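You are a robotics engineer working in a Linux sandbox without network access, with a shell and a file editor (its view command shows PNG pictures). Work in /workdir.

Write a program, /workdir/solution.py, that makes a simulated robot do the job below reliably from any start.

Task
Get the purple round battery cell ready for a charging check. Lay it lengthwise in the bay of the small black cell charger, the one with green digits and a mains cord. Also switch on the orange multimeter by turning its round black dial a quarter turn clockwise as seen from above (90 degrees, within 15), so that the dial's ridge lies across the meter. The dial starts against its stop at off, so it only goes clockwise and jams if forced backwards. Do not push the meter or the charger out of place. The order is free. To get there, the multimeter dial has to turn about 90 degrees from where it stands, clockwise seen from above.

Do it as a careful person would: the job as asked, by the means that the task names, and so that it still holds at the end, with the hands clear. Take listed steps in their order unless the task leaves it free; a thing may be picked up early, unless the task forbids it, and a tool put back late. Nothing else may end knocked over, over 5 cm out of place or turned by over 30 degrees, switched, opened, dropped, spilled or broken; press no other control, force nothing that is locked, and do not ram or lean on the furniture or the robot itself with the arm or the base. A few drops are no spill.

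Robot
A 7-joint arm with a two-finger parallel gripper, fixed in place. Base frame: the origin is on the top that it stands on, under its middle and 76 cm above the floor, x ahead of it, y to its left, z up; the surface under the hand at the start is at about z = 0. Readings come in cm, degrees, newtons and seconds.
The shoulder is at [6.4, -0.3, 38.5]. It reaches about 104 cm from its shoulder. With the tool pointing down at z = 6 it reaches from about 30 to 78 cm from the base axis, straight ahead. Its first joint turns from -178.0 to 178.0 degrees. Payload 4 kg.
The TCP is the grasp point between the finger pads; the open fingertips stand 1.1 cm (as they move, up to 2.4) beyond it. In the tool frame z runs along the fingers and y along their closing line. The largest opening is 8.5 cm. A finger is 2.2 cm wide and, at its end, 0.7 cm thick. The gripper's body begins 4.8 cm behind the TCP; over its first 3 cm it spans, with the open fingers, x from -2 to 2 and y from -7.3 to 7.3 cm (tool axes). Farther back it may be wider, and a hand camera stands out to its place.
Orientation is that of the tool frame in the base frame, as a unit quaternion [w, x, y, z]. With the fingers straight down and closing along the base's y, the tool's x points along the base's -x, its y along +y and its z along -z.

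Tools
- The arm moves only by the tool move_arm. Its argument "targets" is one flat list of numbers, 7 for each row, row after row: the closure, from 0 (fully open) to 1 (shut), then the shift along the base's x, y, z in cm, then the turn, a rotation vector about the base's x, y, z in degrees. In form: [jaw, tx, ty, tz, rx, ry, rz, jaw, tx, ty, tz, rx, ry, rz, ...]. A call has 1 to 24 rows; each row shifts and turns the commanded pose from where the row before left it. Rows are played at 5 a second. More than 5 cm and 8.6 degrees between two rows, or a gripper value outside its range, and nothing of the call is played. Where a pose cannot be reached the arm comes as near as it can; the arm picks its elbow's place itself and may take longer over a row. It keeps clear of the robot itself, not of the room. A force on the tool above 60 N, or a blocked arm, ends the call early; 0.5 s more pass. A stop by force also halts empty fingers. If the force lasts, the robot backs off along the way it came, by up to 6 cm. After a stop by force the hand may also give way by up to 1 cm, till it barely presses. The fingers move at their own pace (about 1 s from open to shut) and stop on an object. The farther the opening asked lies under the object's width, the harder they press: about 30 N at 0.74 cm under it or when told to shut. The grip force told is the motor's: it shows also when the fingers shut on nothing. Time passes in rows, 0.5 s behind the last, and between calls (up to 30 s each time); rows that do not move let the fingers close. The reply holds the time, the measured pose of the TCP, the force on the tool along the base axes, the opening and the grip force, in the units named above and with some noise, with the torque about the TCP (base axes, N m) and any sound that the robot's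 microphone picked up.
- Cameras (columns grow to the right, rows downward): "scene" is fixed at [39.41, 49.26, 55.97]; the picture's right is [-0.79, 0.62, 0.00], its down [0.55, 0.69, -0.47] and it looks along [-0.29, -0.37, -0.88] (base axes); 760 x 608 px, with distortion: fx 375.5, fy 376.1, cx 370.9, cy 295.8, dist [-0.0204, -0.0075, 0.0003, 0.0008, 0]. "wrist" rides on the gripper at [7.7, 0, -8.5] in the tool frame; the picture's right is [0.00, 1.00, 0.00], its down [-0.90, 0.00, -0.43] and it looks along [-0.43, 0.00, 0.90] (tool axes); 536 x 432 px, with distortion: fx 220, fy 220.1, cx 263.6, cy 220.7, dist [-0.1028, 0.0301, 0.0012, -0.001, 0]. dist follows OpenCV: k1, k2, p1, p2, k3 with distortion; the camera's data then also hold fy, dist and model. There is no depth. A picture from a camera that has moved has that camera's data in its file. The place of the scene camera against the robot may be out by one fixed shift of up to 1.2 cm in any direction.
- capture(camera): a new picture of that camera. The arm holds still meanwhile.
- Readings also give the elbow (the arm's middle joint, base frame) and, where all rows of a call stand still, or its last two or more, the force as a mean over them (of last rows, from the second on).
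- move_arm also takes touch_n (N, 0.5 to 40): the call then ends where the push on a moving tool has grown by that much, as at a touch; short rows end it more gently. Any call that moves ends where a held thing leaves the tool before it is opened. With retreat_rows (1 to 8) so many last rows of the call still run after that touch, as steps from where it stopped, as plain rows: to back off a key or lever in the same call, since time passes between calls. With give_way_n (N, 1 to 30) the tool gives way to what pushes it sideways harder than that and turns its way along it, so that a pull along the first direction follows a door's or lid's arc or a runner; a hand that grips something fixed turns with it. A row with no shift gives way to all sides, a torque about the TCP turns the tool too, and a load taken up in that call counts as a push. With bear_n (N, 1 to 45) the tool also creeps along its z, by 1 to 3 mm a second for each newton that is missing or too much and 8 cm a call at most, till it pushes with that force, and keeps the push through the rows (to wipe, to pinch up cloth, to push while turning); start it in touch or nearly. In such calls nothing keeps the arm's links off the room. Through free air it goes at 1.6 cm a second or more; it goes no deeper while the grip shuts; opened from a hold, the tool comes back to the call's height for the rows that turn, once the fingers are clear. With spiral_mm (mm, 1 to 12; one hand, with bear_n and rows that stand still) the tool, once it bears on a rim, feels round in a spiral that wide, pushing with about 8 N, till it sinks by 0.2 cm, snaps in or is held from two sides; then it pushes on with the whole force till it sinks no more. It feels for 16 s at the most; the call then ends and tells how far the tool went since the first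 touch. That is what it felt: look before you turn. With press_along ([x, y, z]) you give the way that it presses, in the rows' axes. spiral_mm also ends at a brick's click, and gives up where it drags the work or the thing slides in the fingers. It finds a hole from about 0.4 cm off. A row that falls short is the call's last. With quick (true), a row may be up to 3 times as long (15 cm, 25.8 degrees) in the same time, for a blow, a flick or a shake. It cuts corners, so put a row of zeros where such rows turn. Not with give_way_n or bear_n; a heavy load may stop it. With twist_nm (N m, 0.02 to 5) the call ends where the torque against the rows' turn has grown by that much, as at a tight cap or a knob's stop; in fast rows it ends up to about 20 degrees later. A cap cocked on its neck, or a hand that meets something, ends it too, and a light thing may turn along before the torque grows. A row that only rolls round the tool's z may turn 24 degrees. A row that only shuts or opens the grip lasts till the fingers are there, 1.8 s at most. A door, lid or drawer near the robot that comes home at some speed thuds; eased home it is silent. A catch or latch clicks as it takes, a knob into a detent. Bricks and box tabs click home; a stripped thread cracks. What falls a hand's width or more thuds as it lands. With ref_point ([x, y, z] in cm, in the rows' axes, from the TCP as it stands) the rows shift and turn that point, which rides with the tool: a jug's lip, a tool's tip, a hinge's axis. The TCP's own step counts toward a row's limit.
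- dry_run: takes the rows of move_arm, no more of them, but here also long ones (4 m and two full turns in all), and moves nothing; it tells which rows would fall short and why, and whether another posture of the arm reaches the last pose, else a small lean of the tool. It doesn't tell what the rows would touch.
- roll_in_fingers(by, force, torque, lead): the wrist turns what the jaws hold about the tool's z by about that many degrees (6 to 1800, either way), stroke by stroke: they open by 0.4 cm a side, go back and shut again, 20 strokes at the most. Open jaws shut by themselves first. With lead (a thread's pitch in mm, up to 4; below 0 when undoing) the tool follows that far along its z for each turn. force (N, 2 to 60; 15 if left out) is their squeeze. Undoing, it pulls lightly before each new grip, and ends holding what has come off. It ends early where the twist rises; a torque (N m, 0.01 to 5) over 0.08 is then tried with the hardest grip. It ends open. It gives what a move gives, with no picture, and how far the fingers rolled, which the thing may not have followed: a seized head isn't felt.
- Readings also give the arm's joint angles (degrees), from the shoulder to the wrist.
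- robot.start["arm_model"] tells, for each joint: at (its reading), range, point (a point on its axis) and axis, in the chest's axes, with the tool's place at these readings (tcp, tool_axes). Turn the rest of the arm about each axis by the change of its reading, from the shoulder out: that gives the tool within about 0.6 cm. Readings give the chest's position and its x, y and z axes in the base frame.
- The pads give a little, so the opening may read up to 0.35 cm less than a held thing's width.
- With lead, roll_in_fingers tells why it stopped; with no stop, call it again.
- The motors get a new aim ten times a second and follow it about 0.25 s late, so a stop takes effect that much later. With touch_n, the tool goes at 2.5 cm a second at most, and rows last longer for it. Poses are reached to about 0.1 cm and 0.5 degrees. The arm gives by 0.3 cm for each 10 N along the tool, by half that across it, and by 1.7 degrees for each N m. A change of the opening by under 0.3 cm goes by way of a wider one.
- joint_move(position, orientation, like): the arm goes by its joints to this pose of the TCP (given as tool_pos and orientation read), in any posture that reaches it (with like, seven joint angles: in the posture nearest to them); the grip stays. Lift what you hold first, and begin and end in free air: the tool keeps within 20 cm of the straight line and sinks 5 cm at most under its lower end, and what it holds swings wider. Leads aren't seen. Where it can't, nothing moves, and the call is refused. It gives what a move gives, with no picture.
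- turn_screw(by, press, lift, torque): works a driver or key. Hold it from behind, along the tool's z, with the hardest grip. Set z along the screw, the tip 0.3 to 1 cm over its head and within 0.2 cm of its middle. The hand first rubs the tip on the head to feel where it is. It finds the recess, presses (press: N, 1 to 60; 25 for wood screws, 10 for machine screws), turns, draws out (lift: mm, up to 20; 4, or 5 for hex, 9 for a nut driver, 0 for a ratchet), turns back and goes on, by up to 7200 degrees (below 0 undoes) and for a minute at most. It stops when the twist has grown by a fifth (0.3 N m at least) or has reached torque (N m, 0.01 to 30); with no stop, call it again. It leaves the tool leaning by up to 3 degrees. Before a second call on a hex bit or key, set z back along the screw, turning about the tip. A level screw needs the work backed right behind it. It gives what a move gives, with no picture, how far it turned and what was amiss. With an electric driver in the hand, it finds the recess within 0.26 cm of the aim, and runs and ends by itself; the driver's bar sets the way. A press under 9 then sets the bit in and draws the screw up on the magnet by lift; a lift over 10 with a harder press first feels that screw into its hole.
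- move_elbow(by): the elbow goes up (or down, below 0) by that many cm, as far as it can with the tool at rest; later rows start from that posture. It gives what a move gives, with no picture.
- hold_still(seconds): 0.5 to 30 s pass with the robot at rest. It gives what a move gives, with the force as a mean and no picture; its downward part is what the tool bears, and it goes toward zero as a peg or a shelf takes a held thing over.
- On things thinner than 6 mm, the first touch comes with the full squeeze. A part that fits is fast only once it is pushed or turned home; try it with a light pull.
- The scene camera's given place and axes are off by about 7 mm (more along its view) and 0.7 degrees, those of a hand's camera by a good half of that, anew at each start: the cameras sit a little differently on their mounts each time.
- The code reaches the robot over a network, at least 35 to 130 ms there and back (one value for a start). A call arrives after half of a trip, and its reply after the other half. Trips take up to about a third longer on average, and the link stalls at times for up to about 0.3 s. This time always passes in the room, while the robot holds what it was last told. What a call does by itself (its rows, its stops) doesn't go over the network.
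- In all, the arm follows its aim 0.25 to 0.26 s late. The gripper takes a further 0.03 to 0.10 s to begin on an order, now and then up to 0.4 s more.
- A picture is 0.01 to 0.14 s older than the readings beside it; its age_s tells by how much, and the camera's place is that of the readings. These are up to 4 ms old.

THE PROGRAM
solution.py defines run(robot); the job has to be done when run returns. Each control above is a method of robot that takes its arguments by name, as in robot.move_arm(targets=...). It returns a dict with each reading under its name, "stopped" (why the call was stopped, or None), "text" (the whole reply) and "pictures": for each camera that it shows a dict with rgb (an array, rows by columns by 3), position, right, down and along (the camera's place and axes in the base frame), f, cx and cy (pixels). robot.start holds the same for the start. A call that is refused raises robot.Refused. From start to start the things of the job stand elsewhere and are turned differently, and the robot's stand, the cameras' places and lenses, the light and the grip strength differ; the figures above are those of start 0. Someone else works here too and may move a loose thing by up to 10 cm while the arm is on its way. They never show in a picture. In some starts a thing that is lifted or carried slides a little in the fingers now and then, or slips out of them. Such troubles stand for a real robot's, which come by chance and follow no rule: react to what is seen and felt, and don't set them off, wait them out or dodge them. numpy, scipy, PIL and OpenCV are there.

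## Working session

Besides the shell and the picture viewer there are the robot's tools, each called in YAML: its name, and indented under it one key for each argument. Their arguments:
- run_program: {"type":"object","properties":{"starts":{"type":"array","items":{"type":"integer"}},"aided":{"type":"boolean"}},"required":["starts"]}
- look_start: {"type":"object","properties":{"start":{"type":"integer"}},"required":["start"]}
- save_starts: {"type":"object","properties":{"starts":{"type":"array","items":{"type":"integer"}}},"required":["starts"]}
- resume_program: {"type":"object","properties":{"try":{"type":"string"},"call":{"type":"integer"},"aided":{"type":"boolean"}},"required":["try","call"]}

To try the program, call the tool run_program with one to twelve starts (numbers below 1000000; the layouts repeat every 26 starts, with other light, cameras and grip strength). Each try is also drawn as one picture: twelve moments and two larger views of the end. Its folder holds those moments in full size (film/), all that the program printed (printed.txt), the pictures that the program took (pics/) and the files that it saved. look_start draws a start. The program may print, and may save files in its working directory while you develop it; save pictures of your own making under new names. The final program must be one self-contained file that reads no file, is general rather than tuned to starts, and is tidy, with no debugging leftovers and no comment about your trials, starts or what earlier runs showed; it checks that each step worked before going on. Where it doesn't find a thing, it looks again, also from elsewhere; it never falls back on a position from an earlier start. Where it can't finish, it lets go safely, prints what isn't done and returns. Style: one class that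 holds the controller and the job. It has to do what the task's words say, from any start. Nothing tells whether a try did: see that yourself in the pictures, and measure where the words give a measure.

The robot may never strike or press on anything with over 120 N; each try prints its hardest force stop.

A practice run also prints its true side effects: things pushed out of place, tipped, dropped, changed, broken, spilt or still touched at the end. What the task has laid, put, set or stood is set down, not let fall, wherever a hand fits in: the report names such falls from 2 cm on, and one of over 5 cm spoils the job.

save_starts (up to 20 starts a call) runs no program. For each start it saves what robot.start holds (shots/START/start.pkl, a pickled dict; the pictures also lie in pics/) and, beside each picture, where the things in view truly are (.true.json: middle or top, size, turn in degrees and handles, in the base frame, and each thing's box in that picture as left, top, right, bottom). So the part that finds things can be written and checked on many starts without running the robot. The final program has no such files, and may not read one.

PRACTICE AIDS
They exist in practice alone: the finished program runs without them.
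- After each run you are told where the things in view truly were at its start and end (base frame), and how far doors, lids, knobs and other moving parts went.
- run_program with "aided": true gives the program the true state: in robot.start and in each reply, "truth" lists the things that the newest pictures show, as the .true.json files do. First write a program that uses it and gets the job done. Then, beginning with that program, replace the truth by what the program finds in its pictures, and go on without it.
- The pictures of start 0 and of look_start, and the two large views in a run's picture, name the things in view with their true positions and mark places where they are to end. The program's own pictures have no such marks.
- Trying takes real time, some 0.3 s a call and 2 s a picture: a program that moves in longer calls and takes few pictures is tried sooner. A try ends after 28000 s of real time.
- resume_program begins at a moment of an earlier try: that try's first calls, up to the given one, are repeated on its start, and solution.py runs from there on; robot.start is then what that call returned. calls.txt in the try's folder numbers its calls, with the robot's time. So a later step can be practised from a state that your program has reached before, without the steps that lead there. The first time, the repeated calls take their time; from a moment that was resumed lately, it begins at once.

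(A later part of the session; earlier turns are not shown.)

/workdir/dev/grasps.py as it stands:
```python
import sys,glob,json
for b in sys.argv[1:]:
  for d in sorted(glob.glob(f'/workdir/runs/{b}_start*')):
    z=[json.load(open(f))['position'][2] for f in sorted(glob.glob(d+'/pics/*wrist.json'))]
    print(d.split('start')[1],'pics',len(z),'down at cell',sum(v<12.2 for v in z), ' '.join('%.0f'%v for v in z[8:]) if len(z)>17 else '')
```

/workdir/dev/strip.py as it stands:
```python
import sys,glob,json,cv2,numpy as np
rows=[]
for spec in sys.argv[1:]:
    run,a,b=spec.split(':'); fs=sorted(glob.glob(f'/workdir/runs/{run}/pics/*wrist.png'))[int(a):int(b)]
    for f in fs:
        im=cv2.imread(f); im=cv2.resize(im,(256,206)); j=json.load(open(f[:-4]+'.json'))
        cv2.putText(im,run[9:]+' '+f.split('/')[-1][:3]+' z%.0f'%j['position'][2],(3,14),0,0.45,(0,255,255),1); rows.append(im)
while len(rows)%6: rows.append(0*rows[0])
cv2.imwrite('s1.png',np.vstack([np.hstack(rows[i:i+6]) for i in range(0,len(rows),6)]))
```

View /workdir/dev/s1.png

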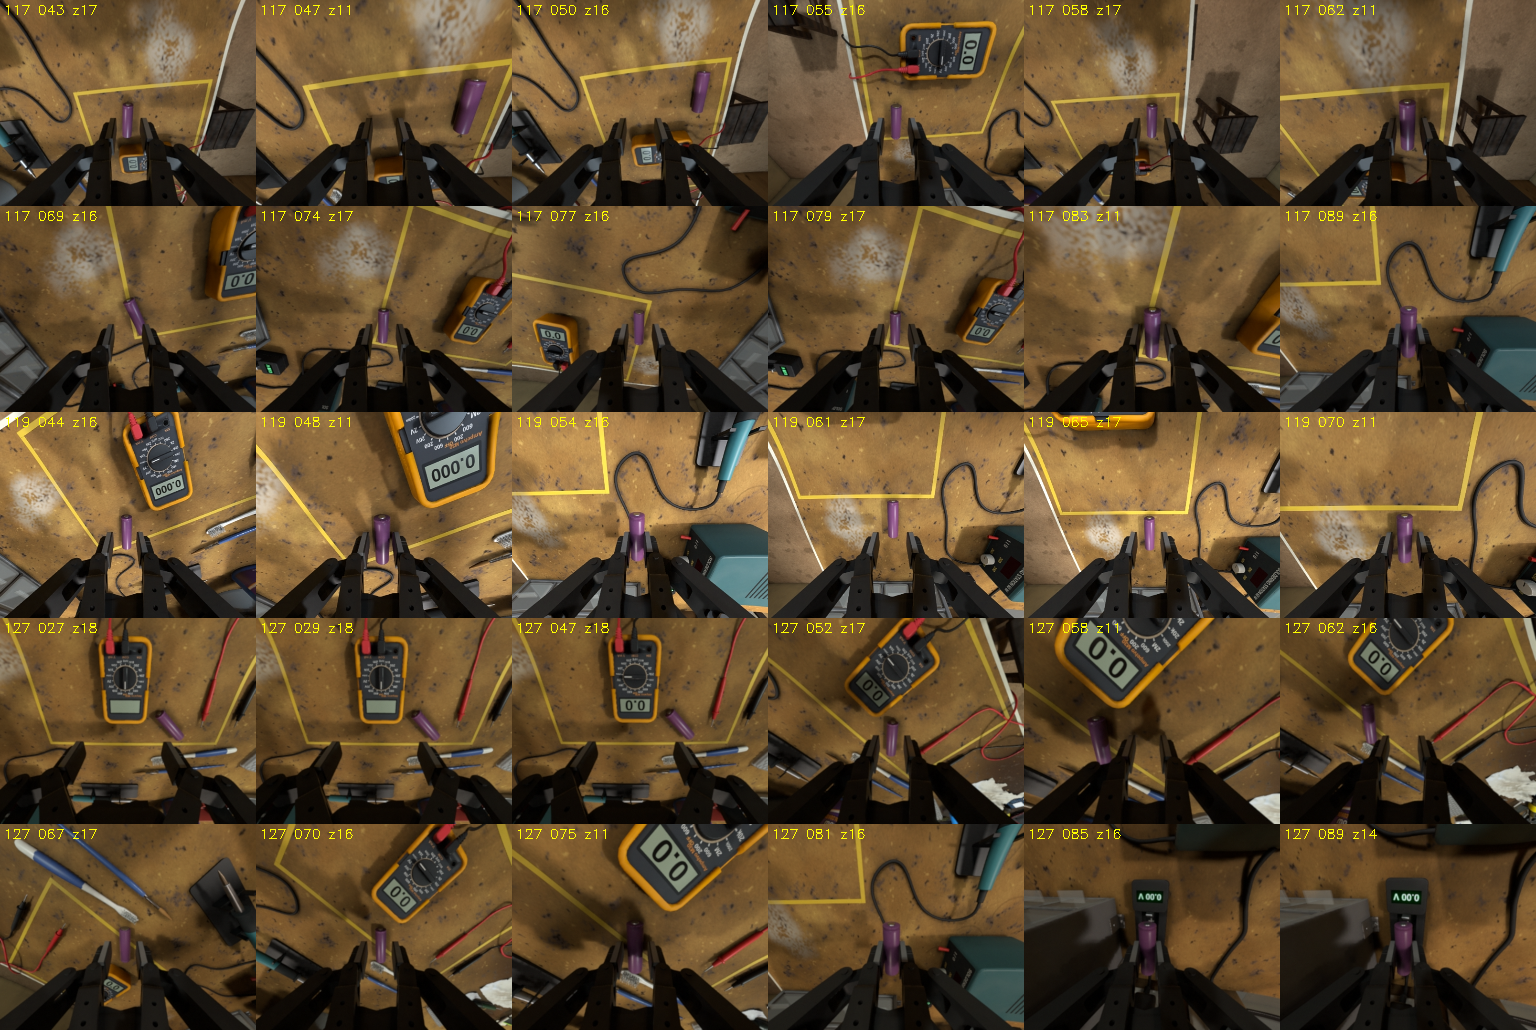

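```bash
cd /workdir/dev; python strip.py 019_start121:8:14 019_start122:11:17
```

```text
(no output)
```

View /workdir/dev/s1.png

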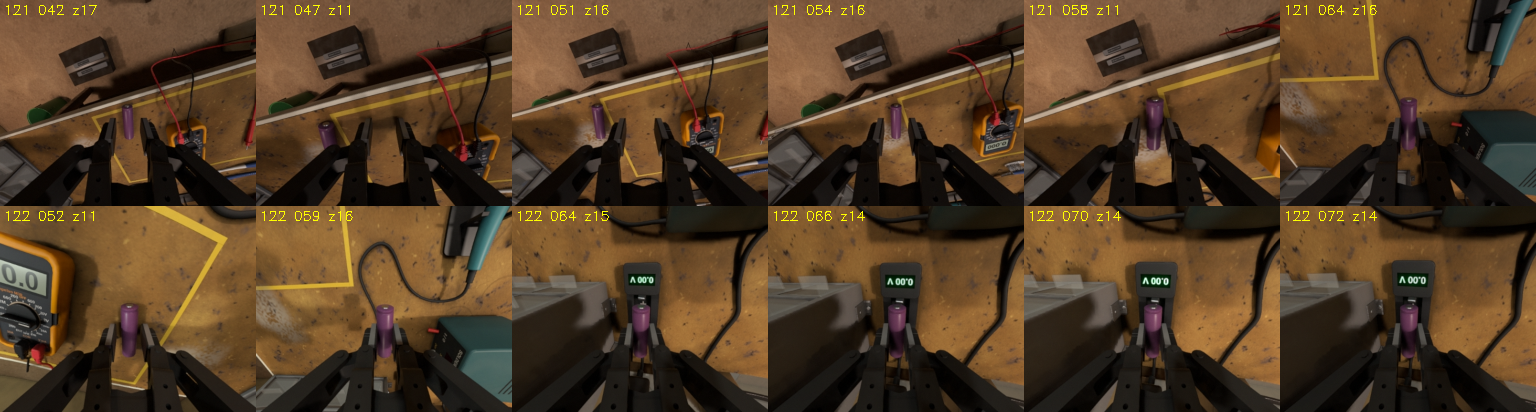

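run_program:
  starts: [128,129,4711,20260,77777,131313,250001,399999,654321,987654]
  aided: false

```text
start 128: the program ran to its end; ended at 180 s after 101 calls; force stops 0; side effects: none; picture: runs/020_start128/film.png
truly, at the start (base frame, cm): round cell middle [46.5, 23.3, 0.9], turned -36.0 degrees; cell charger bay top [29.5, 53.1, 1.0], turned 90.0 degrees; multimeter dial middle [52.9, 11.0, 2.9], turned to -0.0 degrees (shut 0.0, open 180.0); test probe middle [49.0, -3.0, 0.5], turned -180.0 degrees; test probe middle [49.0, -10.0, 0.5], turned 180.0 degrees; alcohol spray trigger middle [19.0, -8.1, 18.0], turned to -0.0 degrees (shut 0.0, open 20.0); test lead plug middle [56.7, 11.0, 2.6], turned 90.0 degrees; test lead plug middle [56.7, 12.7, 2.6], turned 90.0 degrees; toothbrush middle [38.0, -4.0, 0.8], turned 98.0 degrees; multimeter middle [52.0, 11.0, 1.3], turned 90.0 degrees; flux brush middle [33.5, -2.0, 0.5], turned 94.0 degrees; tissue scrap middle [45.7, -23.1, 0.2], its own corners [[46.7, -26.4, 0.1], [47.1, -21.7, 0.5], [44.0, -20.7, 0.1], [43.7, -24.3, 0.2]], 100% lying open; alcohol spray middle [19.0, -5.0, 11.2], turned 90.0 degrees; test lead middle [63.4, -1.3, -4.6]; bright round cell middle [40.9, -28.6, 2.5], turned 70.0 degrees; folded bubble wrap middle [35.7, -23.6, 0.8], turned 73.0 degrees
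truly, at the end (base frame, cm): round cell middle [29.5, 53.3, 1.9], turned -90.0 degrees; cell charger bay top [29.4, 53.2, 1.0], turned 90.0 degrees; multimeter dial middle [52.9, 11.0, 2.9], turned to 89.9 degrees (shut 0.0, open 180.0); test lead plug middle [56.8, 12.7, 2.6], turned 90.0 degrees; test lead plug middle [56.8, 11.0, 2.6], turned 90.0 degrees; multimeter middle [52.0, 11.0, 1.3], turned 90.0 degrees; soldering iron middle [25.0, 16.4, 2.5], turned -90.0 degrees; test probe middle [49.0, -3.0, 0.5], turned 180.0 degrees; alcohol spray trigger middle [19.0, -8.1, 18.0], turned to -0.0 degrees (shut 0.0, open 20.0); soldering iron cord middle [33.4, 30.5, 0.5]; flux brush middle [33.5, -2.0, 0.5], turned 94.0 degrees; soldering iron stand middle [25.0, 15.0, 1.9], turned -90.0 degrees; toothbrush middle [38.0, -4.0, 0.8], turned 98.0 degrees; alcohol spray middle [19.0, -5.0, 11.2], turned 90.0 degrees; test probe middle [49.0, -10.0, 0.5], turned 180.0 degrees; top left small parts cabinet drawer middle [39.4, 55.7, 21.5], slid to 0.0 (shut 0.0, open 12.5)
truly, parts that move: multimeter dial turns from 0 (shut) to 180 (open) degrees: -0 at the start, -0 to 89.9 on the way, 89.9 at the end; alcohol spray trigger turns from 0 (shut) to 20 (open) degrees: -0 at the start, -0 to -0 on the way, -0 at the end; soldering station switch turns from -22 (shut) to 22 (open) degrees: -22 at the start, -22 to -22 on the way, -22 at the end; top left small parts cabinet drawer slides from 0 (shut) to 125 (open) mm: 0 at the start, 0 to 0 on the way, 0 at the end; second left small parts cabinet drawer slides from 0 (shut) to 125 (open) mm: 0 at the start, 0 to 0 on the way, 0 at the end; soldering heat dial turns from -100 (shut) to 100 (open) degrees: -100 at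 the start, -100 to -100 on the way, -100 at the end; second second small parts cabinet drawer slides from 0 (shut) to 125 (open) mm: 0 at the start, 0 to 0 on the way, 0 at the end; third left small parts cabinet drawer slides from 0 (shut) to 125 (open) mm: 0 at the start, 0 to 0 on the way, 0 at the end
Done: the meter is on and the cell lies in the charger.

start 129: the program ran to its end; ended at 122 s after 69 calls; force stops 0; side effects: none; picture: runs/020_start129/film.png
truly, at the start (base frame, cm): round cell middle [53.2, 20.2, 0.9], turned -40.0 degrees; cell charger bay top [29.5, 53.1, 1.0], turned 90.0 degrees; multimeter dial middle [52.9, 11.0, 2.9], turned to -0.0 degrees (shut 0.0, open 180.0); top left small parts cabinet drawer middle [39.4, 55.7, 21.5], slid to 0.0 (shut 0.0, open 12.5); top second small parts cabinet drawer middle [46.3, 55.7, 21.5], slid to 0.0 (shut 0.0, open 12.5); second left small parts cabinet drawer middle [39.4, 55.7, 15.2], slid to 0.0 (shut 0.0, open 12.5); soldering station middle [21.0, 37.0, 4.0], turned 90.0 degrees; second second small parts cabinet drawer middle [46.3, 55.7, 15.2], slid to 0.0 (shut 0.0, open 12.5); soldering heat dial middle [27.7, 38.5, 2.4], turned to -100.0 degrees (shut -100.0, open 100.0); top third small parts cabinet drawer middle [53.3, 55.7, 21.5], slid to 0.0 (shut 0.0, open 12.5); soldering station switch middle [28.0, 33.6, 1.5], turned to -22.0 degrees (shut -22.0, open 22.0); third left small parts cabinet drawer middle [39.4, 55.7, 8.9], slid to 0.0 (shut 0.0, open 12.5); soldering iron cord middle [33.4, 30.5, 0.5]; cell charger sprung contact middle [29.5, 49.8, 2.0], slid to -0.0 (shut 0.0, open 0.4); second third small parts cabinet drawer middle [53.3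, 55.7, 15.2], slid to 0.0 (shut 0.0, open 12.5); soldering iron middle [25.0, 16.4, 2.5], turned -90.0 degrees
truly, at the end (base frame, cm): round cell middle [29.5, 53.3, 1.9], turned -90.0 degrees; cell charger bay top [29.5, 53.2, 1.0], turned 90.0 degrees; multimeter dial middle [52.9, 11.1, 2.9], turned to 89.7 degrees (shut 0.0, open 180.0); test lead plug middle [56.8, 12.8, 2.6], turned 90.0 degrees; test lead plug middle [56.8, 11.1, 2.6], turned 90.0 degrees; multimeter middle [52.0, 11.1, 1.3], turned 90.0 degrees; soldering iron middle [25.0, 16.4, 2.5], turned -90.0 degrees; alcohol spray trigger middle [19.0, -8.1, 18.0], turned to -0.0 degrees (shut 0.0, open 20.0); test probe middle [49.0, -3.0, 0.5], turned 180.0 degrees; soldering iron cord middle [33.4, 30.5, 0.5]; flux brush middle [33.5, -2.0, 0.5], turned 94.0 degrees; soldering iron stand middle [25.0, 15.0, 1.9], turned -90.0 degrees; toothbrush middle [38.0, -4.0, 0.8], turned 98.0 degrees; alcohol spray middle [19.0, -5.0, 11.2], turned 90.0 degrees; soldering station switch middle [28.0, 33.6, 1.5], turned to -22.0 degrees (shut -22.0, open 22.0); test probe middle [49.0, -10.0, 0.5], turned 180.0 degrees
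truly, parts that move: multimeter dial turns from 0 (shut) to 180 (open) degrees: -0 at the start, -0 to 89.8 on the way, 89.7 at the end; top left small parts cabinet drawer slides from 0 (shut) to 125 (open) mm: 0 at the start, 0 to 0 on the way, 0 at the end; top second small parts cabinet drawer slides from 0 (shut) to 125 (open) mm: 0 at the start, 0 to 0 on the way, 0 at the end; second left small parts cabinet drawer slides from 0 (shut) to 125 (open) mm: 0 at the start, 0 to 0 on the way, 0 at the end; second second small parts cabinet drawer slides from 0 (shut) to 125 (open) mm: 0 at the start, 0 to 0 on the way, 0 at the end; soldering heat dial turns from -100 (shut) to 100 (open) degrees: -100 at the start, -100 to -100 on the way, -100 at the end; top third small parts cabinet drawer slides from 0 (shut) to 125 (open) mm: 0 at the start, 0 to 0 on the way, 0 at the end; soldering station switch turns from -22 (shut) to 22 (open) degrees: -22 at the start, -22 to -22 on the way, -22 at the end
Done: the meter is on and the cell lies in the charger.

start 4711: the program ran to its end; ended at 127 s after 71 calls; force stops 0; side effects: none; picture: runs/020_start4711/film.png
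truly, at the start (base frame, cm): round cell middle [42.6, 18.0, 0.9], turned -4.0 degrees; cell charger bay top [29.5, 53.1, 1.0], turned 90.0 degrees; multimeter dial middle [52.9, 11.0, 2.9], turned to -0.0 degrees (shut 0.0, open 180.0); top left small parts cabinet drawer middle [39.4, 55.7, 21.5], slid to 0.0 (shut 0.0, open 12.5); soldering station middle [21.0, 37.0, 4.0], turned 90.0 degrees; second left small parts cabinet drawer middle [39.4, 55.7, 15.2], slid to 0.0 (shut 0.0, open 12.5); soldering heat dial middle [27.7, 38.5, 2.4], turned to -100.0 degrees (shut -100.0, open 100.0); soldering station plug middle [18.0, 63.8, 7.0], turned 0.0 degrees; top second small parts cabinet drawer middle [46.3, 55.7, 21.5], slid to 0.0 (shut 0.0, open 12.5); soldering station cord middle [17.3, 53.7, 0.7]; third left small parts cabinet drawer middle [39.4, 55.7, 8.9], slid to 0.0 (shut 0.0, open 12.5); cell charger middle [29.5, 51.5, 1.3], turned 0.0 degrees; cell charger plug middle [29.5, 63.8, 7.0], turned 0.0 degrees; second second small parts cabinet drawer middle [46.3, 55.7, 15.2], slid to 0.0 (shut 0.0, open 12.5); cell charger cord middle [29.4, 60.9, 1.3]; soldering iron cord middle [33.4, 30.5, 0.5]
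truly, at the end (base frame, cm): round cell middle [29.4, 53.3, 1.9], turned -90.0 degrees; cell charger bay top [29.4, 53.2, 1.0], turned 90.0 degrees; multimeter dial middle [52.9, 11.1, 2.9], turned to 89.5 degrees (shut 0.0, open 180.0); test lead plug middle [56.7, 12.8, 2.6], turned 90.0 degrees; test lead plug middle [56.7, 11.1, 2.6], turned 90.0 degrees; multimeter middle [52.0, 11.1, 1.3], turned 90.0 degrees; soldering iron middle [25.0, 16.4, 2.5], turned -90.0 degrees; alcohol spray trigger middle [19.0, -8.1, 18.0], turned to -0.0 degrees (shut 0.0, open 20.0); test probe middle [49.0, -3.0, 0.5], turned 180.0 degrees; soldering iron cord middle [33.4, 30.5, 0.5]; flux brush middle [33.5, -2.0, 0.5], turned 94.0 degrees; soldering iron stand middle [25.0, 15.0, 1.9], turned -90.0 degrees; toothbrush middle [38.0, -4.0, 0.8], turned 98.0 degrees; alcohol spray middle [19.0, -5.0, 11.2], turned 90.0 degrees; test probe middle [49.0, -10.0, 0.5], turned 180.0 degrees; top second small parts cabinet drawer middle [46.3, 55.7, 21.5], slid to 0.0 (shut 0.0, open 12.5)
truly, parts that move: multimeter dial turns from 0 (shut) to 180 (open) degrees: -0 at the start, -1.2 to 89.7 on the way, 89.5 at the end; top left small parts cabinet drawer slides from 0 (shut) to 125 (open) mm: 0 at the start, 0 to 0 on the way, 0 at the end; second left small parts cabinet drawer slides from 0 (shut) to 125 (open) mm: 0 at the start, 0 to 0 on the way, 0 at the end; soldering heat dial turns from -100 (shut) to 100 (open) degrees: -100 at the start, -100 to -100 on the way, -100 at the end; top second small parts cabinet drawer slides from 0 (shut) to 125 (open) mm: 0 at the start, 0 to 0 on the way, 0 at the end; third left small parts cabinet drawer slides from 0 (shut)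 to 125 (open) mm: 0 at the start, 0 to 0 on the way, 0 at the end; second second small parts cabinet drawer slides from 0 (shut) to 125 (open) mm: 0 at the start, 0 to 0 on the way, 0 at the end; top third small parts cabinet drawer slides from 0 (shut) to 125 (open) mm: 0 at the start, 0 to 0 on the way, 0 at the end
Done: the meter is on and the cell lies in the charger.

start 20260: the program ran to its end; ended at 136 s after 72 calls; force stops 0; side effects: none; picture: runs/020_start20260/film.png
truly, at the start (base frame, cm): round cell middle [60.4, 18.1, 0.9], turned 178.0 degrees; cell charger bay top [29.5, 53.1, 1.0], turned 90.0 degrees; multimeter dial middle [52.9, 11.0, 2.9], turned to -0.0 degrees (shut 0.0, open 180.0); test probe middle [49.0, -3.0, 0.5], turned 180.0 degrees; test lead plug middle [56.8, 11.0, 2.6], turned 90.0 degrees; toothbrush middle [38.0, -4.0, 0.8], turned 98.0 degrees; test lead plug middle [56.8, 12.7, 2.6], turned 90.0 degrees; test probe middle [49.0, -10.0, 0.5], turned 180.0 degrees; multimeter middle [52.0, 11.0, 1.3], turned 90.0 degrees; flux brush middle [33.5, -2.0, 0.5], turned 94.0 degrees; alcohol spray middle [19.0, -5.0, 11.2], turned 90.0 degrees; tissue scrap middle [45.6, -23.2, 0.2], its own corners [[46.7, -26.5, 0.1], [47.0, -21.7, 0.5], [44.0, -20.8, 0.1], [43.7, -24.3, 0.2]], 100% lying open
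truly, at the end (base frame, cm): round cell middle [29.6, 53.3, 1.9], turned -90.0 degrees; cell charger bay top [29.5, 53.2, 1.0], turned 90.0 degrees; multimeter dial middle [52.9, 11.0, 2.9], turned to 90.2 degrees (shut 0.0, open 180.0); test lead plug middle [56.7, 12.7, 2.6], turned 90.0 degrees; test lead plug middle [56.7, 11.0, 2.6], turned 90.0 degrees; multimeter middle [52.0, 11.0, 1.3], turned 90.0 degrees; soldering iron middle [25.0, 16.4, 2.5], turned -90.0 degrees; test probe middle [49.0, -3.0, 0.5], turned 180.0 degrees; soldering iron cord middle [33.5, 30.5, 0.5]; flux brush middle [33.5, -2.0, 0.5], turned 94.0 degrees; soldering iron stand middle [25.0, 15.0, 1.9], turned -90.0 degrees; toothbrush middle [38.0, -4.0, 0.8], turned 98.0 degrees; alcohol spray middle [19.0, -5.0, 11.2], turned 90.0 degrees; test probe middle [49.0, -10.0, 0.5], turned 180.0 degrees; top second small parts cabinet drawer middle [46.3, 55.7, 21.5], slid to 0.0 (shut 0.0, open 12.5); top left small parts cabinet drawer middle [39.4, 55.7, 21.5], slid to 0.0 (shut 0.0, open 12.5)
truly, parts that move: multimeter dial turns from 0 (shut) to 180 (open) degrees: -0 at the start, -0 to 90.2 on the way, 90.2 at the end; top second small parts cabinet drawer slides from 0 (shut) to 125 (open) mm: 0 at the start, 0 to 0 on the way, 0 at the end; top left small parts cabinet drawer slides from 0 (shut) to 125 (open) mm: 0 at the start, 0 to 0 on the way, 0 at the end; soldering station switch turns from -22 (shut) to 22 (open) degrees: -22 at the start, -22 to -22 on the way, -22 at the end; second left small parts cabinet drawer slides from 0 (shut) to 125 (open) mm: 0 at the start, 0 to 0 on the way, 0 at the end; soldering heat dial turns from -100 (shut) to 100 (open) degrees: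 -100 at the start, -100 to -100 on the way, -100 at the end; second second small parts cabinet drawer slides from 0 (shut) to 125 (open) mm: 0 at the start, 0 to 0 on the way, 0 at the end; third left small parts cabinet drawer slides from 0 (shut) to 125 (open) mm: 0 at the start, 0 to 0 on the way, 0 at the end
Done: the meter is on and the cell lies in the charger.

start 77777: the program ran to its end; ended at 141 s after 89 calls; force stops 0; side effects: none; picture: runs/020_start77777/film.png
truly, at the start (base frame, cm): round cell middle [43.9, 19.5, 0.9], turned -54.0 degrees; cell charger bay top [29.5, 53.1, 1.0], turned 90.0 degrees; multimeter dial middle [52.9, 11.0, 2.9], turned to -0.0 degrees (shut 0.0, open 180.0); top left small parts cabinet drawer middle [39.4, 55.7, 21.5], slid to 0.0 (shut 0.0, open 12.5); second left small parts cabinet drawer middle [39.4, 55.7, 15.2], slid to 0.0 (shut 0.0, open 12.5); soldering station middle [21.0, 37.0, 4.0], turned 90.0 degrees; top second small parts cabinet drawer middle [46.3, 55.7, 21.5], slid to 0.0 (shut 0.0, open 12.5); soldering station plug middle [18.0, 63.8, 7.0], turned 0.0 degrees; soldering heat dial middle [27.7, 38.5, 2.4], turned to -100.0 degrees (shut -100.0, open 100.0); cell charger sprung contact middle [29.5, 49.8, 2.0], slid to -0.0 (shut 0.0, open 0.4); third left small parts cabinet drawer middle [39.4, 55.7, 8.9], slid to 0.0 (shut 0.0, open 12.5); soldering station cord middle [17.3, 53.7, 0.7]; cell charger plug middle [29.5, 63.8, 7.0], turned 0.0 degrees; soldering station switch middle [28.0, 33.6, 1.5], turned to -22.0 degrees (shut -22.0, open 22.0); second second small parts cabinet drawer middle [46.3, 55.7, 15.2], slid to 0.0 (shut 0.0, open 12.5); cell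 charger middle [29.5, 51.5, 1.3], turned 0.0 degrees
truly, at the end (base frame, cm): round cell middle [29.5, 53.3, 1.9], turned -90.0 degrees; cell charger bay top [29.4, 53.2, 1.0], turned 90.0 degrees; multimeter dial middle [52.9, 11.0, 2.9], turned to 90.1 degrees (shut 0.0, open 180.0); test lead plug middle [56.7, 12.7, 2.6], turned 90.0 degrees; test lead plug middle [56.7, 11.0, 2.6], turned 90.0 degrees; multimeter middle [52.0, 11.0, 1.3], turned 90.0 degrees; soldering iron middle [25.0, 16.4, 2.5], turned -90.0 degrees; test probe middle [49.0, -3.0, 0.5], turned 180.0 degrees; alcohol spray trigger middle [19.0, -8.1, 18.0], turned to -0.0 degrees (shut 0.0, open 20.0); soldering iron cord middle [33.4, 30.5, 0.5]; flux brush middle [33.5, -2.0, 0.5], turned 94.0 degrees; soldering iron stand middle [25.0, 15.0, 1.9], turned -90.0 degrees; toothbrush middle [38.0, -4.0, 0.8], turned 98.0 degrees; soldering station switch middle [28.0, 33.6, 1.5], turned to -22.0 degrees (shut -22.0, open 22.0); alcohol spray middle [19.0, -5.0, 11.2], turned 90.0 degrees; test probe middle [49.0, -10.0, 0.5], turned 180.0 degrees
truly, parts that move: multimeter dial turns from 0 (shut) to 180 (open) degrees: -0 at the start, -0.2 to 90.1 on the way, 90.1 at the end; top left small parts cabinet drawer slides from 0 (shut) to 125 (open) mm: 0 at the start, 0 to 0 on the way, 0 at the end; second left small parts cabinet drawer slides from 0 (shut) to 125 (open) mm: 0 at the start, 0 to 0 on the way, 0 at the end; top second small parts cabinet drawer slides from 0 (shut) to 125 (open) mm: 0 at the start, 0 to 0 on the way, 0 at the end; soldering heat dial turns from -100 (shut) to 100 (open) degrees: -100 at the start, -100 to -100 on the way, -100 at the end; cell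 charger sprung contact slides from 0 (shut) to 4 (open) mm: -0 at the start, -0 to 1.8 on the way, 1.8 at the end; third left small parts cabinet drawer slides from 0 (shut) to 125 (open) mm: 0 at the start, 0 to 0 on the way, 0 at the end; soldering station switch turns from -22 (shut) to 22 (open) degrees: -22 at the start, -22 to -22 on the way, -22 at the end
Done: the meter is on and the cell lies in the charger.

start 131313: the program ran to its end; ended at 146 s after 83 calls; force stops 0; side effects: none; picture: runs/020_start131313/film.png
truly, at the start (base frame, cm): round cell middle [48.9, 20.7, 0.9], turned 83.0 degrees; cell charger bay top [29.5, 53.1, 1.0], turned 90.0 degrees; multimeter dial middle [52.9, 11.0, 2.9], turned to -0.0 degrees (shut 0.0, open 180.0); test lead plug middle [56.7, 12.7, 2.6], turned 90.0 degrees; test lead plug middle [56.7, 11.0, 2.6], turned 90.0 degrees; multimeter middle [52.0, 11.0, 1.3], turned 90.0 degrees; top third small parts cabinet drawer middle [53.3, 55.7, 21.5], slid to 0.0 (shut 0.0, open 12.5); top right small parts cabinet drawer middle [60.2, 55.7, 21.5], slid to 0.0 (shut 0.0, open 12.5); top second small parts cabinet drawer middle [46.3, 55.7, 21.5], slid to 0.0 (shut 0.0, open 12.5); soldering iron cord middle [33.4, 30.5, 0.5]; second third small parts cabinet drawer middle [53.3, 55.7, 15.2], slid to 0.0 (shut 0.0, open 12.5); second right small parts cabinet drawer middle [60.2, 55.7, 15.2], slid to 0.0 (shut 0.0, open 12.5); test probe middle [49.0, -3.0, 0.5], turned -180.0 degrees; spare port board middle [53.3, 55.9, 13.9], turned 90.0 degrees; second second small parts cabinet drawer middle [46.3, 55.7, 15.2], slid to 0.0 (shut 0.0, open 12.5); top left small parts cabinet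 drawer middle [39.4, 55.7, 21.5], slid to 0.0 (shut 0.0, open 12.5)
truly, at the end (base frame, cm): round cell middle [29.4, 53.3, 1.9], turned -90.0 degrees; cell charger bay top [29.4, 53.2, 1.0], turned 90.0 degrees; multimeter dial middle [52.9, 11.1, 2.9], turned to 90.0 degrees (shut 0.0, open 180.0); test lead plug middle [56.7, 12.8, 2.6], turned 90.0 degrees; test lead plug middle [56.7, 11.1, 2.6], turned 90.0 degrees; multimeter middle [52.0, 11.1, 1.3], turned 90.0 degrees; soldering iron middle [25.0, 16.4, 2.5], turned -90.0 degrees; test probe middle [49.0, -3.0, 0.5], turned 180.0 degrees; soldering iron cord middle [33.4, 30.5, 0.5]; flux brush middle [33.5, -2.0, 0.5], turned 94.0 degrees; soldering iron stand middle [25.0, 15.0, 1.9], turned -90.0 degrees; toothbrush middle [38.0, -4.0, 0.8], turned 98.0 degrees; soldering station switch middle [28.0, 33.6, 1.5], turned to -22.0 degrees (shut -22.0, open 22.0); alcohol spray middle [19.0, -5.0, 11.2], turned 90.0 degrees; test probe middle [49.0, -10.0, 0.5], turned 180.0 degrees; top second small parts cabinet drawer middle [46.3, 55.7, 21.5], slid to 0.0 (shut 0.0, open 12.5)
truly, parts that move: multimeter dial turns from 0 (shut) to 180 (open) degrees: -0 at the start, -0 to 90.1 on the way, 90 at the end; top third small parts cabinet drawer slides from 0 (shut) to 125 (open) mm: 0 at the start, 0 to 0 on the way, 0 at the end; top right small parts cabinet drawer slides from 0 (shut) to 125 (open) mm: 0 at the start, 0 to 0 on the way, 0 at the end; top second small parts cabinet drawer slides from 0 (shut) to 125 (open) mm: 0 at the start, 0 to 0 on the way, 0 at the end; second third small parts cabinet drawer slides from 0 (shut) to 125 (open) mm: 0 at the start, 0 to 0 on the way, 0 at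 the end; second right small parts cabinet drawer slides from 0 (shut) to 125 (open) mm: 0 at the start, 0 to 0 on the way, 0 at the end; second second small parts cabinet drawer slides from 0 (shut) to 125 (open) mm: 0 at the start, 0 to 0 on the way, 0 at the end; top left small parts cabinet drawer slides from 0 (shut) to 125 (open) mm: 0 at the start, 0 to 0 on the way, 0 at the end
Done: the meter is on and the cell lies in the charger.

start 250001: the program ran to its end; ended at 121 s after 68 calls; force stops 0; side effects: none; picture: runs/020_start250001/film.png
truly, at the start (base frame, cm): round cell middle [43.9, 19.5, 0.9], turned -54.0 degrees; cell charger bay top [29.5, 53.1, 1.0], turned 90.0 degrees; multimeter dial middle [52.9, 11.0, 2.9], turned to -0.0 degrees (shut 0.0, open 180.0); test probe middle [49.0, -10.0, 0.5], turned 180.0 degrees; test probe middle [49.0, -3.0, 0.5], turned 180.0 degrees; toothbrush middle [38.0, -4.0, 0.8], turned 98.0 degrees; alcohol spray trigger middle [19.0, -8.1, 18.0], turned to -0.0 degrees (shut 0.0, open 20.0); tissue scrap middle [45.6, -23.2, 0.2], its own corners [[46.7, -26.5, 0.1], [47.0, -21.7, 0.5], [44.0, -20.8, 0.1], [43.7, -24.3, 0.2]], 100% lying open; test lead plug middle [56.8, 11.0, 2.6], turned 90.0 degrees; flux brush middle [33.5, -2.0, 0.5], turned 94.0 degrees; multimeter middle [52.0, 11.0, 1.3], turned 90.0 degrees; bright round cell middle [40.9, -28.6, 2.5], turned 70.0 degrees; card reader case lid middle [40.8, -27.5, 1.5], turned 117.0 degrees; flat screwdriver middle [46.6, -29.4, 0.7], turned 115.0 degrees; test lead plug middle [56.8, 12.7, 2.6], turned 90.0 degrees; enamel wire middle [41.9, -29.2, 2.2]
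truly, at the end (base frame, cm): round cell middle [29.4, 53.3, 1.9], turned -91.0 degrees; cell charger bay top [29.3, 53.2, 1.0], turned 89.0 degrees; multimeter dial middle [52.9, 11.1, 2.9], turned to 89.9 degrees (shut 0.0, open 180.0); test lead plug middle [56.8, 12.8, 2.6], turned 90.0 degrees; test lead plug middle [56.7, 11.1, 2.6], turned 90.0 degrees; multimeter middle [52.0, 11.1, 1.3], turned 90.0 degrees; soldering iron middle [25.0, 16.4, 2.5], turned -90.0 degrees; alcohol spray trigger middle [19.0, -8.1, 18.0], turned to -0.0 degrees (shut 0.0, open 20.0); test probe middle [49.0, -3.0, 0.5], turned 180.0 degrees; soldering iron cord middle [33.5, 30.5, 0.5]; flux brush middle [33.5, -2.0, 0.5], turned 94.0 degrees; soldering iron stand middle [25.0, 15.0, 1.9], turned -90.0 degrees; toothbrush middle [38.0, -4.0, 0.8], turned 98.0 degrees; alcohol spray middle [19.0, -5.0, 11.2], turned 90.0 degrees; test probe middle [49.0, -10.0, 0.5], turned 180.0 degrees; top second small parts cabinet drawer middle [46.3, 55.7, 21.5], slid to 0.0 (shut 0.0, open 12.5)
truly, parts that move: multimeter dial turns from 0 (shut) to 180 (open) degrees: -0 at the start, -0 to 89.9 on the way, 89.9 at the end; alcohol spray trigger turns from 0 (shut) to 20 (open) degrees: -0 at the start, -0 to -0 on the way, -0 at the end; top second small parts cabinet drawer slides from 0 (shut) to 125 (open) mm: 0 at the start, 0 to 0 on the way, 0 at the end; top left small parts cabinet drawer slides from 0 (shut) to 125 (open) mm: 0 at the start, 0 to 0 on the way, 0 at the end; second left small parts cabinet drawer slides from 0 (shut) to 125 (open) mm: 0 at the start, 0 to 0 on the way, 0 at the end; soldering heat dial turns from -100 (shut) to 100 (open) degrees: -100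 at the start, -100 to -100 on the way, -100 at the end; second second small parts cabinet drawer slides from 0 (shut) to 125 (open) mm: 0 at the start, 0 to 0 on the way, 0 at the end; third left small parts cabinet drawer slides from 0 (shut) to 125 (open) mm: 0 at the start, 0 to 0 on the way, 0 at the end
Done: the meter is on and the cell lies in the charger.

start 399999: the program ran to its end; ended at 128 s after 70 calls; force stops 0; side effects: none; picture: runs/020_start399999/film.png
truly, at the start (base frame, cm): round cell middle [43.8, 19.5, 0.9], turned -23.0 degrees; cell charger bay top [29.5, 53.1, 1.0], turned 90.0 degrees; multimeter dial middle [52.9, 11.0, 2.9], turned to -0.0 degrees (shut 0.0, open 180.0); top left small parts cabinet drawer middle [39.4, 55.7, 21.5], slid to 0.0 (shut 0.0, open 12.5); soldering iron cord middle [33.4, 30.5, 0.5]; soldering iron middle [25.0, 16.4, 2.5], turned -90.0 degrees; top second small parts cabinet drawer middle [46.3, 55.7, 21.5], slid to 0.0 (shut 0.0, open 12.5); soldering station switch middle [28.0, 33.6, 1.5], turned to -22.0 degrees (shut -22.0, open 22.0); soldering heat dial middle [27.7, 38.5, 2.4], turned to -100.0 degrees (shut -100.0, open 100.0); soldering station middle [21.0, 37.0, 4.0], turned 90.0 degrees; second left small parts cabinet drawer middle [39.4, 55.7, 15.2], slid to 0.0 (shut 0.0, open 12.5); soldering iron stand middle [25.0, 15.0, 1.9], turned -90.0 degrees; top third small parts cabinet drawer middle [53.3, 55.7, 21.5], slid to 0.0 (shut 0.0, open 12.5); test lead plug middle [56.7, 12.7, 2.6], turned 90.0 degrees; multimeter middle [52.0, 11.0, 1.3], turned 90.0 degrees; second second small parts cabinet drawer middle [46.3, 55.7, 15.2], slid to 0.0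 (shut 0.0, open 12.5)
truly, at the end (base frame, cm): round cell middle [29.4, 53.3, 1.9], turned -91.0 degrees; cell charger bay top [29.3, 53.2, 1.0], turned 89.0 degrees; multimeter dial middle [52.9, 11.1, 2.9], turned to 89.7 degrees (shut 0.0, open 180.0); test lead plug middle [56.8, 12.8, 2.6], turned 90.0 degrees; test lead plug middle [56.8, 11.1, 2.6], turned 90.0 degrees; multimeter middle [52.0, 11.1, 1.3], turned 90.0 degrees; soldering iron middle [25.0, 16.4, 2.5], turned -90.0 degrees; test probe middle [49.0, -3.0, 0.5], turned 180.0 degrees; soldering iron cord middle [33.4, 30.5, 0.5]; flux brush middle [33.5, -2.0, 0.5], turned 94.0 degrees; soldering iron stand middle [25.0, 15.0, 1.9], turned -90.0 degrees; toothbrush middle [38.0, -4.0, 0.8], turned 98.0 degrees; soldering station switch middle [28.0, 33.6, 1.5], turned to -22.0 degrees (shut -22.0, open 22.0); alcohol spray middle [19.0, -5.0, 11.2], turned 90.0 degrees; test probe middle [49.0, -10.0, 0.5], turned 180.0 degrees; top second small parts cabinet drawer middle [46.3, 55.7, 21.5], slid to 0.0 (shut 0.0, open 12.5)
truly, parts that move: multimeter dial turns from 0 (shut) to 180 (open) degrees: -0 at the start, -0.6 to 89.9 on the way, 89.7 at the end; top left small parts cabinet drawer slides from 0 (shut) to 125 (open) mm: 0 at the start, 0 to 0 on the way, 0 at the end; top second small parts cabinet drawer slides from 0 (shut) to 125 (open) mm: 0 at the start, 0 to 0 on the way, 0 at the end; soldering station switch turns from -22 (shut) to 22 (open) degrees: -22 at the start, -22 to -22 on the way, -22 at the end; soldering heat dial turns from -100 (shut) to 100 (open) degrees: -100 at the start, -100 to -100 on the way, -100 at the end; second left small parts cabinet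 drawer slides from 0 (shut) to 125 (open) mm: 0 at the start, 0 to 0 on the way, 0 at the end; top third small parts cabinet drawer slides from 0 (shut) to 125 (open) mm: 0 at the start, 0 to 0 on the way, 0 at the end; second second small parts cabinet drawer slides from 0 (shut) to 125 (open) mm: 0 at the start, 0 to 0 on the way, 0 at the end
Done: the meter is on and the cell lies in the charger.

start 654321: the program ran to its end; ended at 233 s after 135 calls; force stops 0; side effects: none; picture: runs/020_start654321/film.png
truly, at the start (base frame, cm): round cell middle [42.6, 18.0, 0.9], turned -4.0 degrees; cell charger bay top [29.5, 53.1, 1.0], turned 90.0 degrees; multimeter dial middle [52.9, 11.0, 2.9], turned to -0.0 degrees (shut 0.0, open 180.0); top left small parts cabinet drawer middle [39.4, 55.7, 21.5], slid to 0.0 (shut 0.0, open 12.5); top second small parts cabinet drawer middle [46.3, 55.7, 21.5], slid to 0.0 (shut 0.0, open 12.5); second left small parts cabinet drawer middle [39.4, 55.7, 15.2], slid to 0.0 (shut 0.0, open 12.5); top third small parts cabinet drawer middle [53.3, 55.7, 21.5], slid to 0.0 (shut 0.0, open 12.5); second second small parts cabinet drawer middle [46.3, 55.7, 15.2], slid to 0.0 (shut 0.0, open 12.5); soldering station middle [21.0, 37.0, 4.0], turned 90.0 degrees; soldering heat dial middle [27.7, 38.5, 2.4], turned to -100.0 degrees (shut -100.0, open 100.0); soldering station switch middle [28.0, 33.6, 1.5], turned to -22.0 degrees (shut -22.0, open 22.0); soldering iron cord middle [33.5, 30.5, 0.5]; soldering iron middle [25.0, 16.4, 2.5], turned -90.0 degrees; third left small parts cabinet drawer middle [39.4, 55.7, 8.9], slid to 0.0 (shut 0.0, open 12.5); second third small parts cabinet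 drawer middle [53.3, 55.7, 15.2], slid to 0.0 (shut 0.0, open 12.5); third second small parts cabinet drawer middle [46.3, 55.7, 8.9], slid to 0.0 (shut 0.0, open 12.5)
truly, at the end (base frame, cm): round cell middle [29.6, 53.3, 1.9], turned -90.0 degrees; cell charger bay top [29.5, 53.2, 1.0], turned 90.0 degrees; multimeter dial middle [52.9, 10.8, 2.9], turned to 89.9 degrees (shut 0.0, open 180.0); test lead plug middle [56.7, 12.5, 2.6], turned 90.0 degrees; test lead plug middle [56.7, 10.8, 2.6], turned 90.0 degrees; multimeter middle [52.0, 10.8, 1.3], turned 90.0 degrees; soldering iron middle [25.0, 16.4, 2.5], turned -90.0 degrees; alcohol spray trigger middle [19.0, -8.1, 18.0], turned to -0.0 degrees (shut 0.0, open 20.0); test probe middle [49.0, -3.0, 0.5], turned 180.0 degrees; soldering iron cord middle [33.5, 30.5, 0.5]; flux brush middle [33.5, -2.0, 0.5], turned 94.0 degrees; soldering iron stand middle [25.0, 15.0, 1.9], turned -90.0 degrees; toothbrush middle [38.0, -4.0, 0.8], turned 98.0 degrees; alcohol spray middle [19.0, -5.0, 11.2], turned 90.0 degrees; test probe middle [49.0, -10.0, 0.5], turned 180.0 degrees; top second small parts cabinet drawer middle [46.3, 55.7, 21.5], slid to 0.0 (shut 0.0, open 12.5)
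truly, parts that move: multimeter dial turns from 0 (shut) to 180 (open) degrees: -0 at the start, -1 to 90 on the way, 89.9 at the end; top left small parts cabinet drawer slides from 0 (shut) to 125 (open) mm: 0 at the start, 0 to 0 on the way, 0 at the end; top second small parts cabinet drawer slides from 0 (shut) to 125 (open) mm: 0 at the start, 0 to 0 on the way, 0 at the end; second left small parts cabinet drawer slides from 0 (shut) to 125 (open) mm: 0 at the start, 0 to 0 on the way, 0 at the end; top third small parts cabinet drawer slides from 0 (shut) to 125 (open) mm: 0 at the start, 0 to 0 on the way, 0 at the end; second second small parts cabinet drawer slides from 0 (shut) to 125 (open) mm: 0 at the start, 0 to 0 on the way, 0 at the end; soldering heat dial turns from -100 (shut) to 100 (open) degrees: -100 at the start, -100 to -100 on the way, -100 at the end; soldering station switch turns from -22 (shut) to 22 (open) degrees: -22 at the start, -22 to -22 on the way, -22 at the end
Done: the meter is on and the cell lies in the charger.

start 987654: the program ran to its end; ended at 135 s after 73 calls; force stops 0; side effects: none; picture: runs/020_start987654/film.png
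truly, at the start (base frame, cm): round cell middle [47.3, 18.6, 0.9], turned -163.0 degrees; cell charger bay top [29.5, 53.1, 1.0], turned 90.0 degrees; multimeter dial middle [52.9, 11.0, 2.9], turned to -0.0 degrees (shut 0.0, open 180.0); test probe middle [49.0, -10.0, 0.5], turned 180.0 degrees; test probe middle [49.0, -3.0, 0.5], turned -180.0 degrees; tissue scrap middle [45.7, -23.1, 0.2], its own corners [[46.7, -26.4, 0.1], [47.1, -21.7, 0.5], [44.0, -20.7, 0.1], [43.7, -24.3, 0.2]], 100% lying open; test lead plug middle [56.7, 11.0, 2.6], turned 90.0 degrees; toothbrush middle [38.0, -4.0, 0.8], turned 98.0 degrees; test lead plug middle [56.7, 12.7, 2.6], turned 90.0 degrees; flat screwdriver middle [46.6, -29.4, 0.7], turned 115.0 degrees; multimeter middle [52.0, 11.0, 1.3], turned 90.0 degrees; bright round cell middle [40.9, -28.6, 2.5], turned 70.0 degrees; paper tissue middle [52.9, -29.5, 0.2], its own corners [[60.1, -34.7, 0.0], [55.7, -22.8, 0.0], [48.3, -21.1, 0.3], [51.0, -36.1, 0.9]], 100% lying open; enamel wire middle [41.9, -29.2, 2.2]; card reader case lid middle [40.8, -27.5, 1.5], turned 117.0 degrees; card reader middle [40.8, -27.5, 0.5], turned 117.0 degrees
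truly, at the end (base frame, cm): round cell middle [29.6, 53.3, 1.9], turned -90.0 degrees; cell charger bay top [29.4, 53.2, 1.0], turned 90.0 degrees; multimeter dial middle [52.9, 10.9, 2.9], turned to 90.6 degrees (shut 0.0, open 180.0); test lead plug middle [56.7, 12.6, 2.6], turned 90.0 degrees; test lead plug middle [56.7, 10.9, 2.6], turned 90.0 degrees; multimeter middle [52.0, 10.9, 1.3], turned 90.0 degrees; soldering iron middle [25.0, 16.4, 2.5], turned -90.0 degrees; test probe middle [49.0, -3.0, 0.5], turned 180.0 degrees; soldering iron cord middle [33.4, 30.5, 0.5]; flux brush middle [33.5, -2.0, 0.5], turned 94.0 degrees; soldering iron stand middle [25.0, 15.0, 1.9], turned -90.0 degrees; toothbrush middle [38.0, -4.0, 0.8], turned 98.0 degrees; soldering station switch middle [28.0, 33.6, 1.5], turned to -22.0 degrees (shut -22.0, open 22.0); alcohol spray middle [19.0, -5.0, 11.2], turned 90.0 degrees; test probe middle [49.0, -10.0, 0.5], turned 180.0 degrees; top left small parts cabinet drawer middle [39.4, 55.7, 21.5], slid to 0.0 (shut 0.0, open 12.5)
truly, parts that move: multimeter dial turns from 0 (shut) to 180 (open) degrees: -0 at the start, -0.1 to 90.6 on the way, 90.6 at the end; soldering station switch turns from -22 (shut) to 22 (open) degrees: -22 at the start, -22 to -22 on the way, -22 at the end; soldering heat dial turns from -100 (shut) to 100 (open) degrees: -100 at the start, -100 to -100 on the way, -100 at the end; top left small parts cabinet drawer slides from 0 (shut) to 125 (open) mm: 0 at the start, 0 to 0 on the way, 0 at the end; second left small parts cabinet drawer slides from 0 (shut) to 125 (open) mm: 0 at the start, 0 to 0 on the way, 0 at the end; second second small parts cabinet drawer slides from 0 (shut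) to 125 (open) mm: 0 at the start, 0 to 0 on the way, 0 at the end; third left small parts cabinet drawer slides from 0 (shut) to 125 (open) mm: 0 at the start, 0 to 0 on the way, 0 at the end; cell charger sprung contact slides from 0 (shut) to 4 (open) mm: -0 at the start, -0 to 1.9 on the way, 1.8 at the end
Done: the meter is on and the cell lies in the charger.
```

```bash
cd /workdir/dev; cmp main.py ../solution.py && cmp ../solution.py ../runs/020_start654321/solution.py && echo "solution.py = tested final build"; python grasps.py 020; python strip.py 020_start654321:8:32
```

```text
solution.py = tested final build
128 pics 26 down at cell 3 23 17 17 18 17 11 16 17 11 16 16 11 16 16 14 16 16 17
129 pics 16 down at cell 1 
131313 pics 19 down at cell 2 17 11 16 16 11 16 16 14 16 16 18
20260 pics 17 down at cell 1 
250001 pics 16 down at cell 1 
399999 pics 16 down at cell 1 
4711 pics 17 down at cell 1 
654321 pics 34 down at cell 6 16 11 16 28 17 11 16 17 11 16 16 11 16 17 11 16 16 16 16 11 16 16 14 16 16 18
77777 pics 21 down at cell 2 16 16 17 11 16 17 11 16 16 14 16 16 17
987654 pics 18 down at cell 1 17 16 17 11 16 16 14 16 16 18
```

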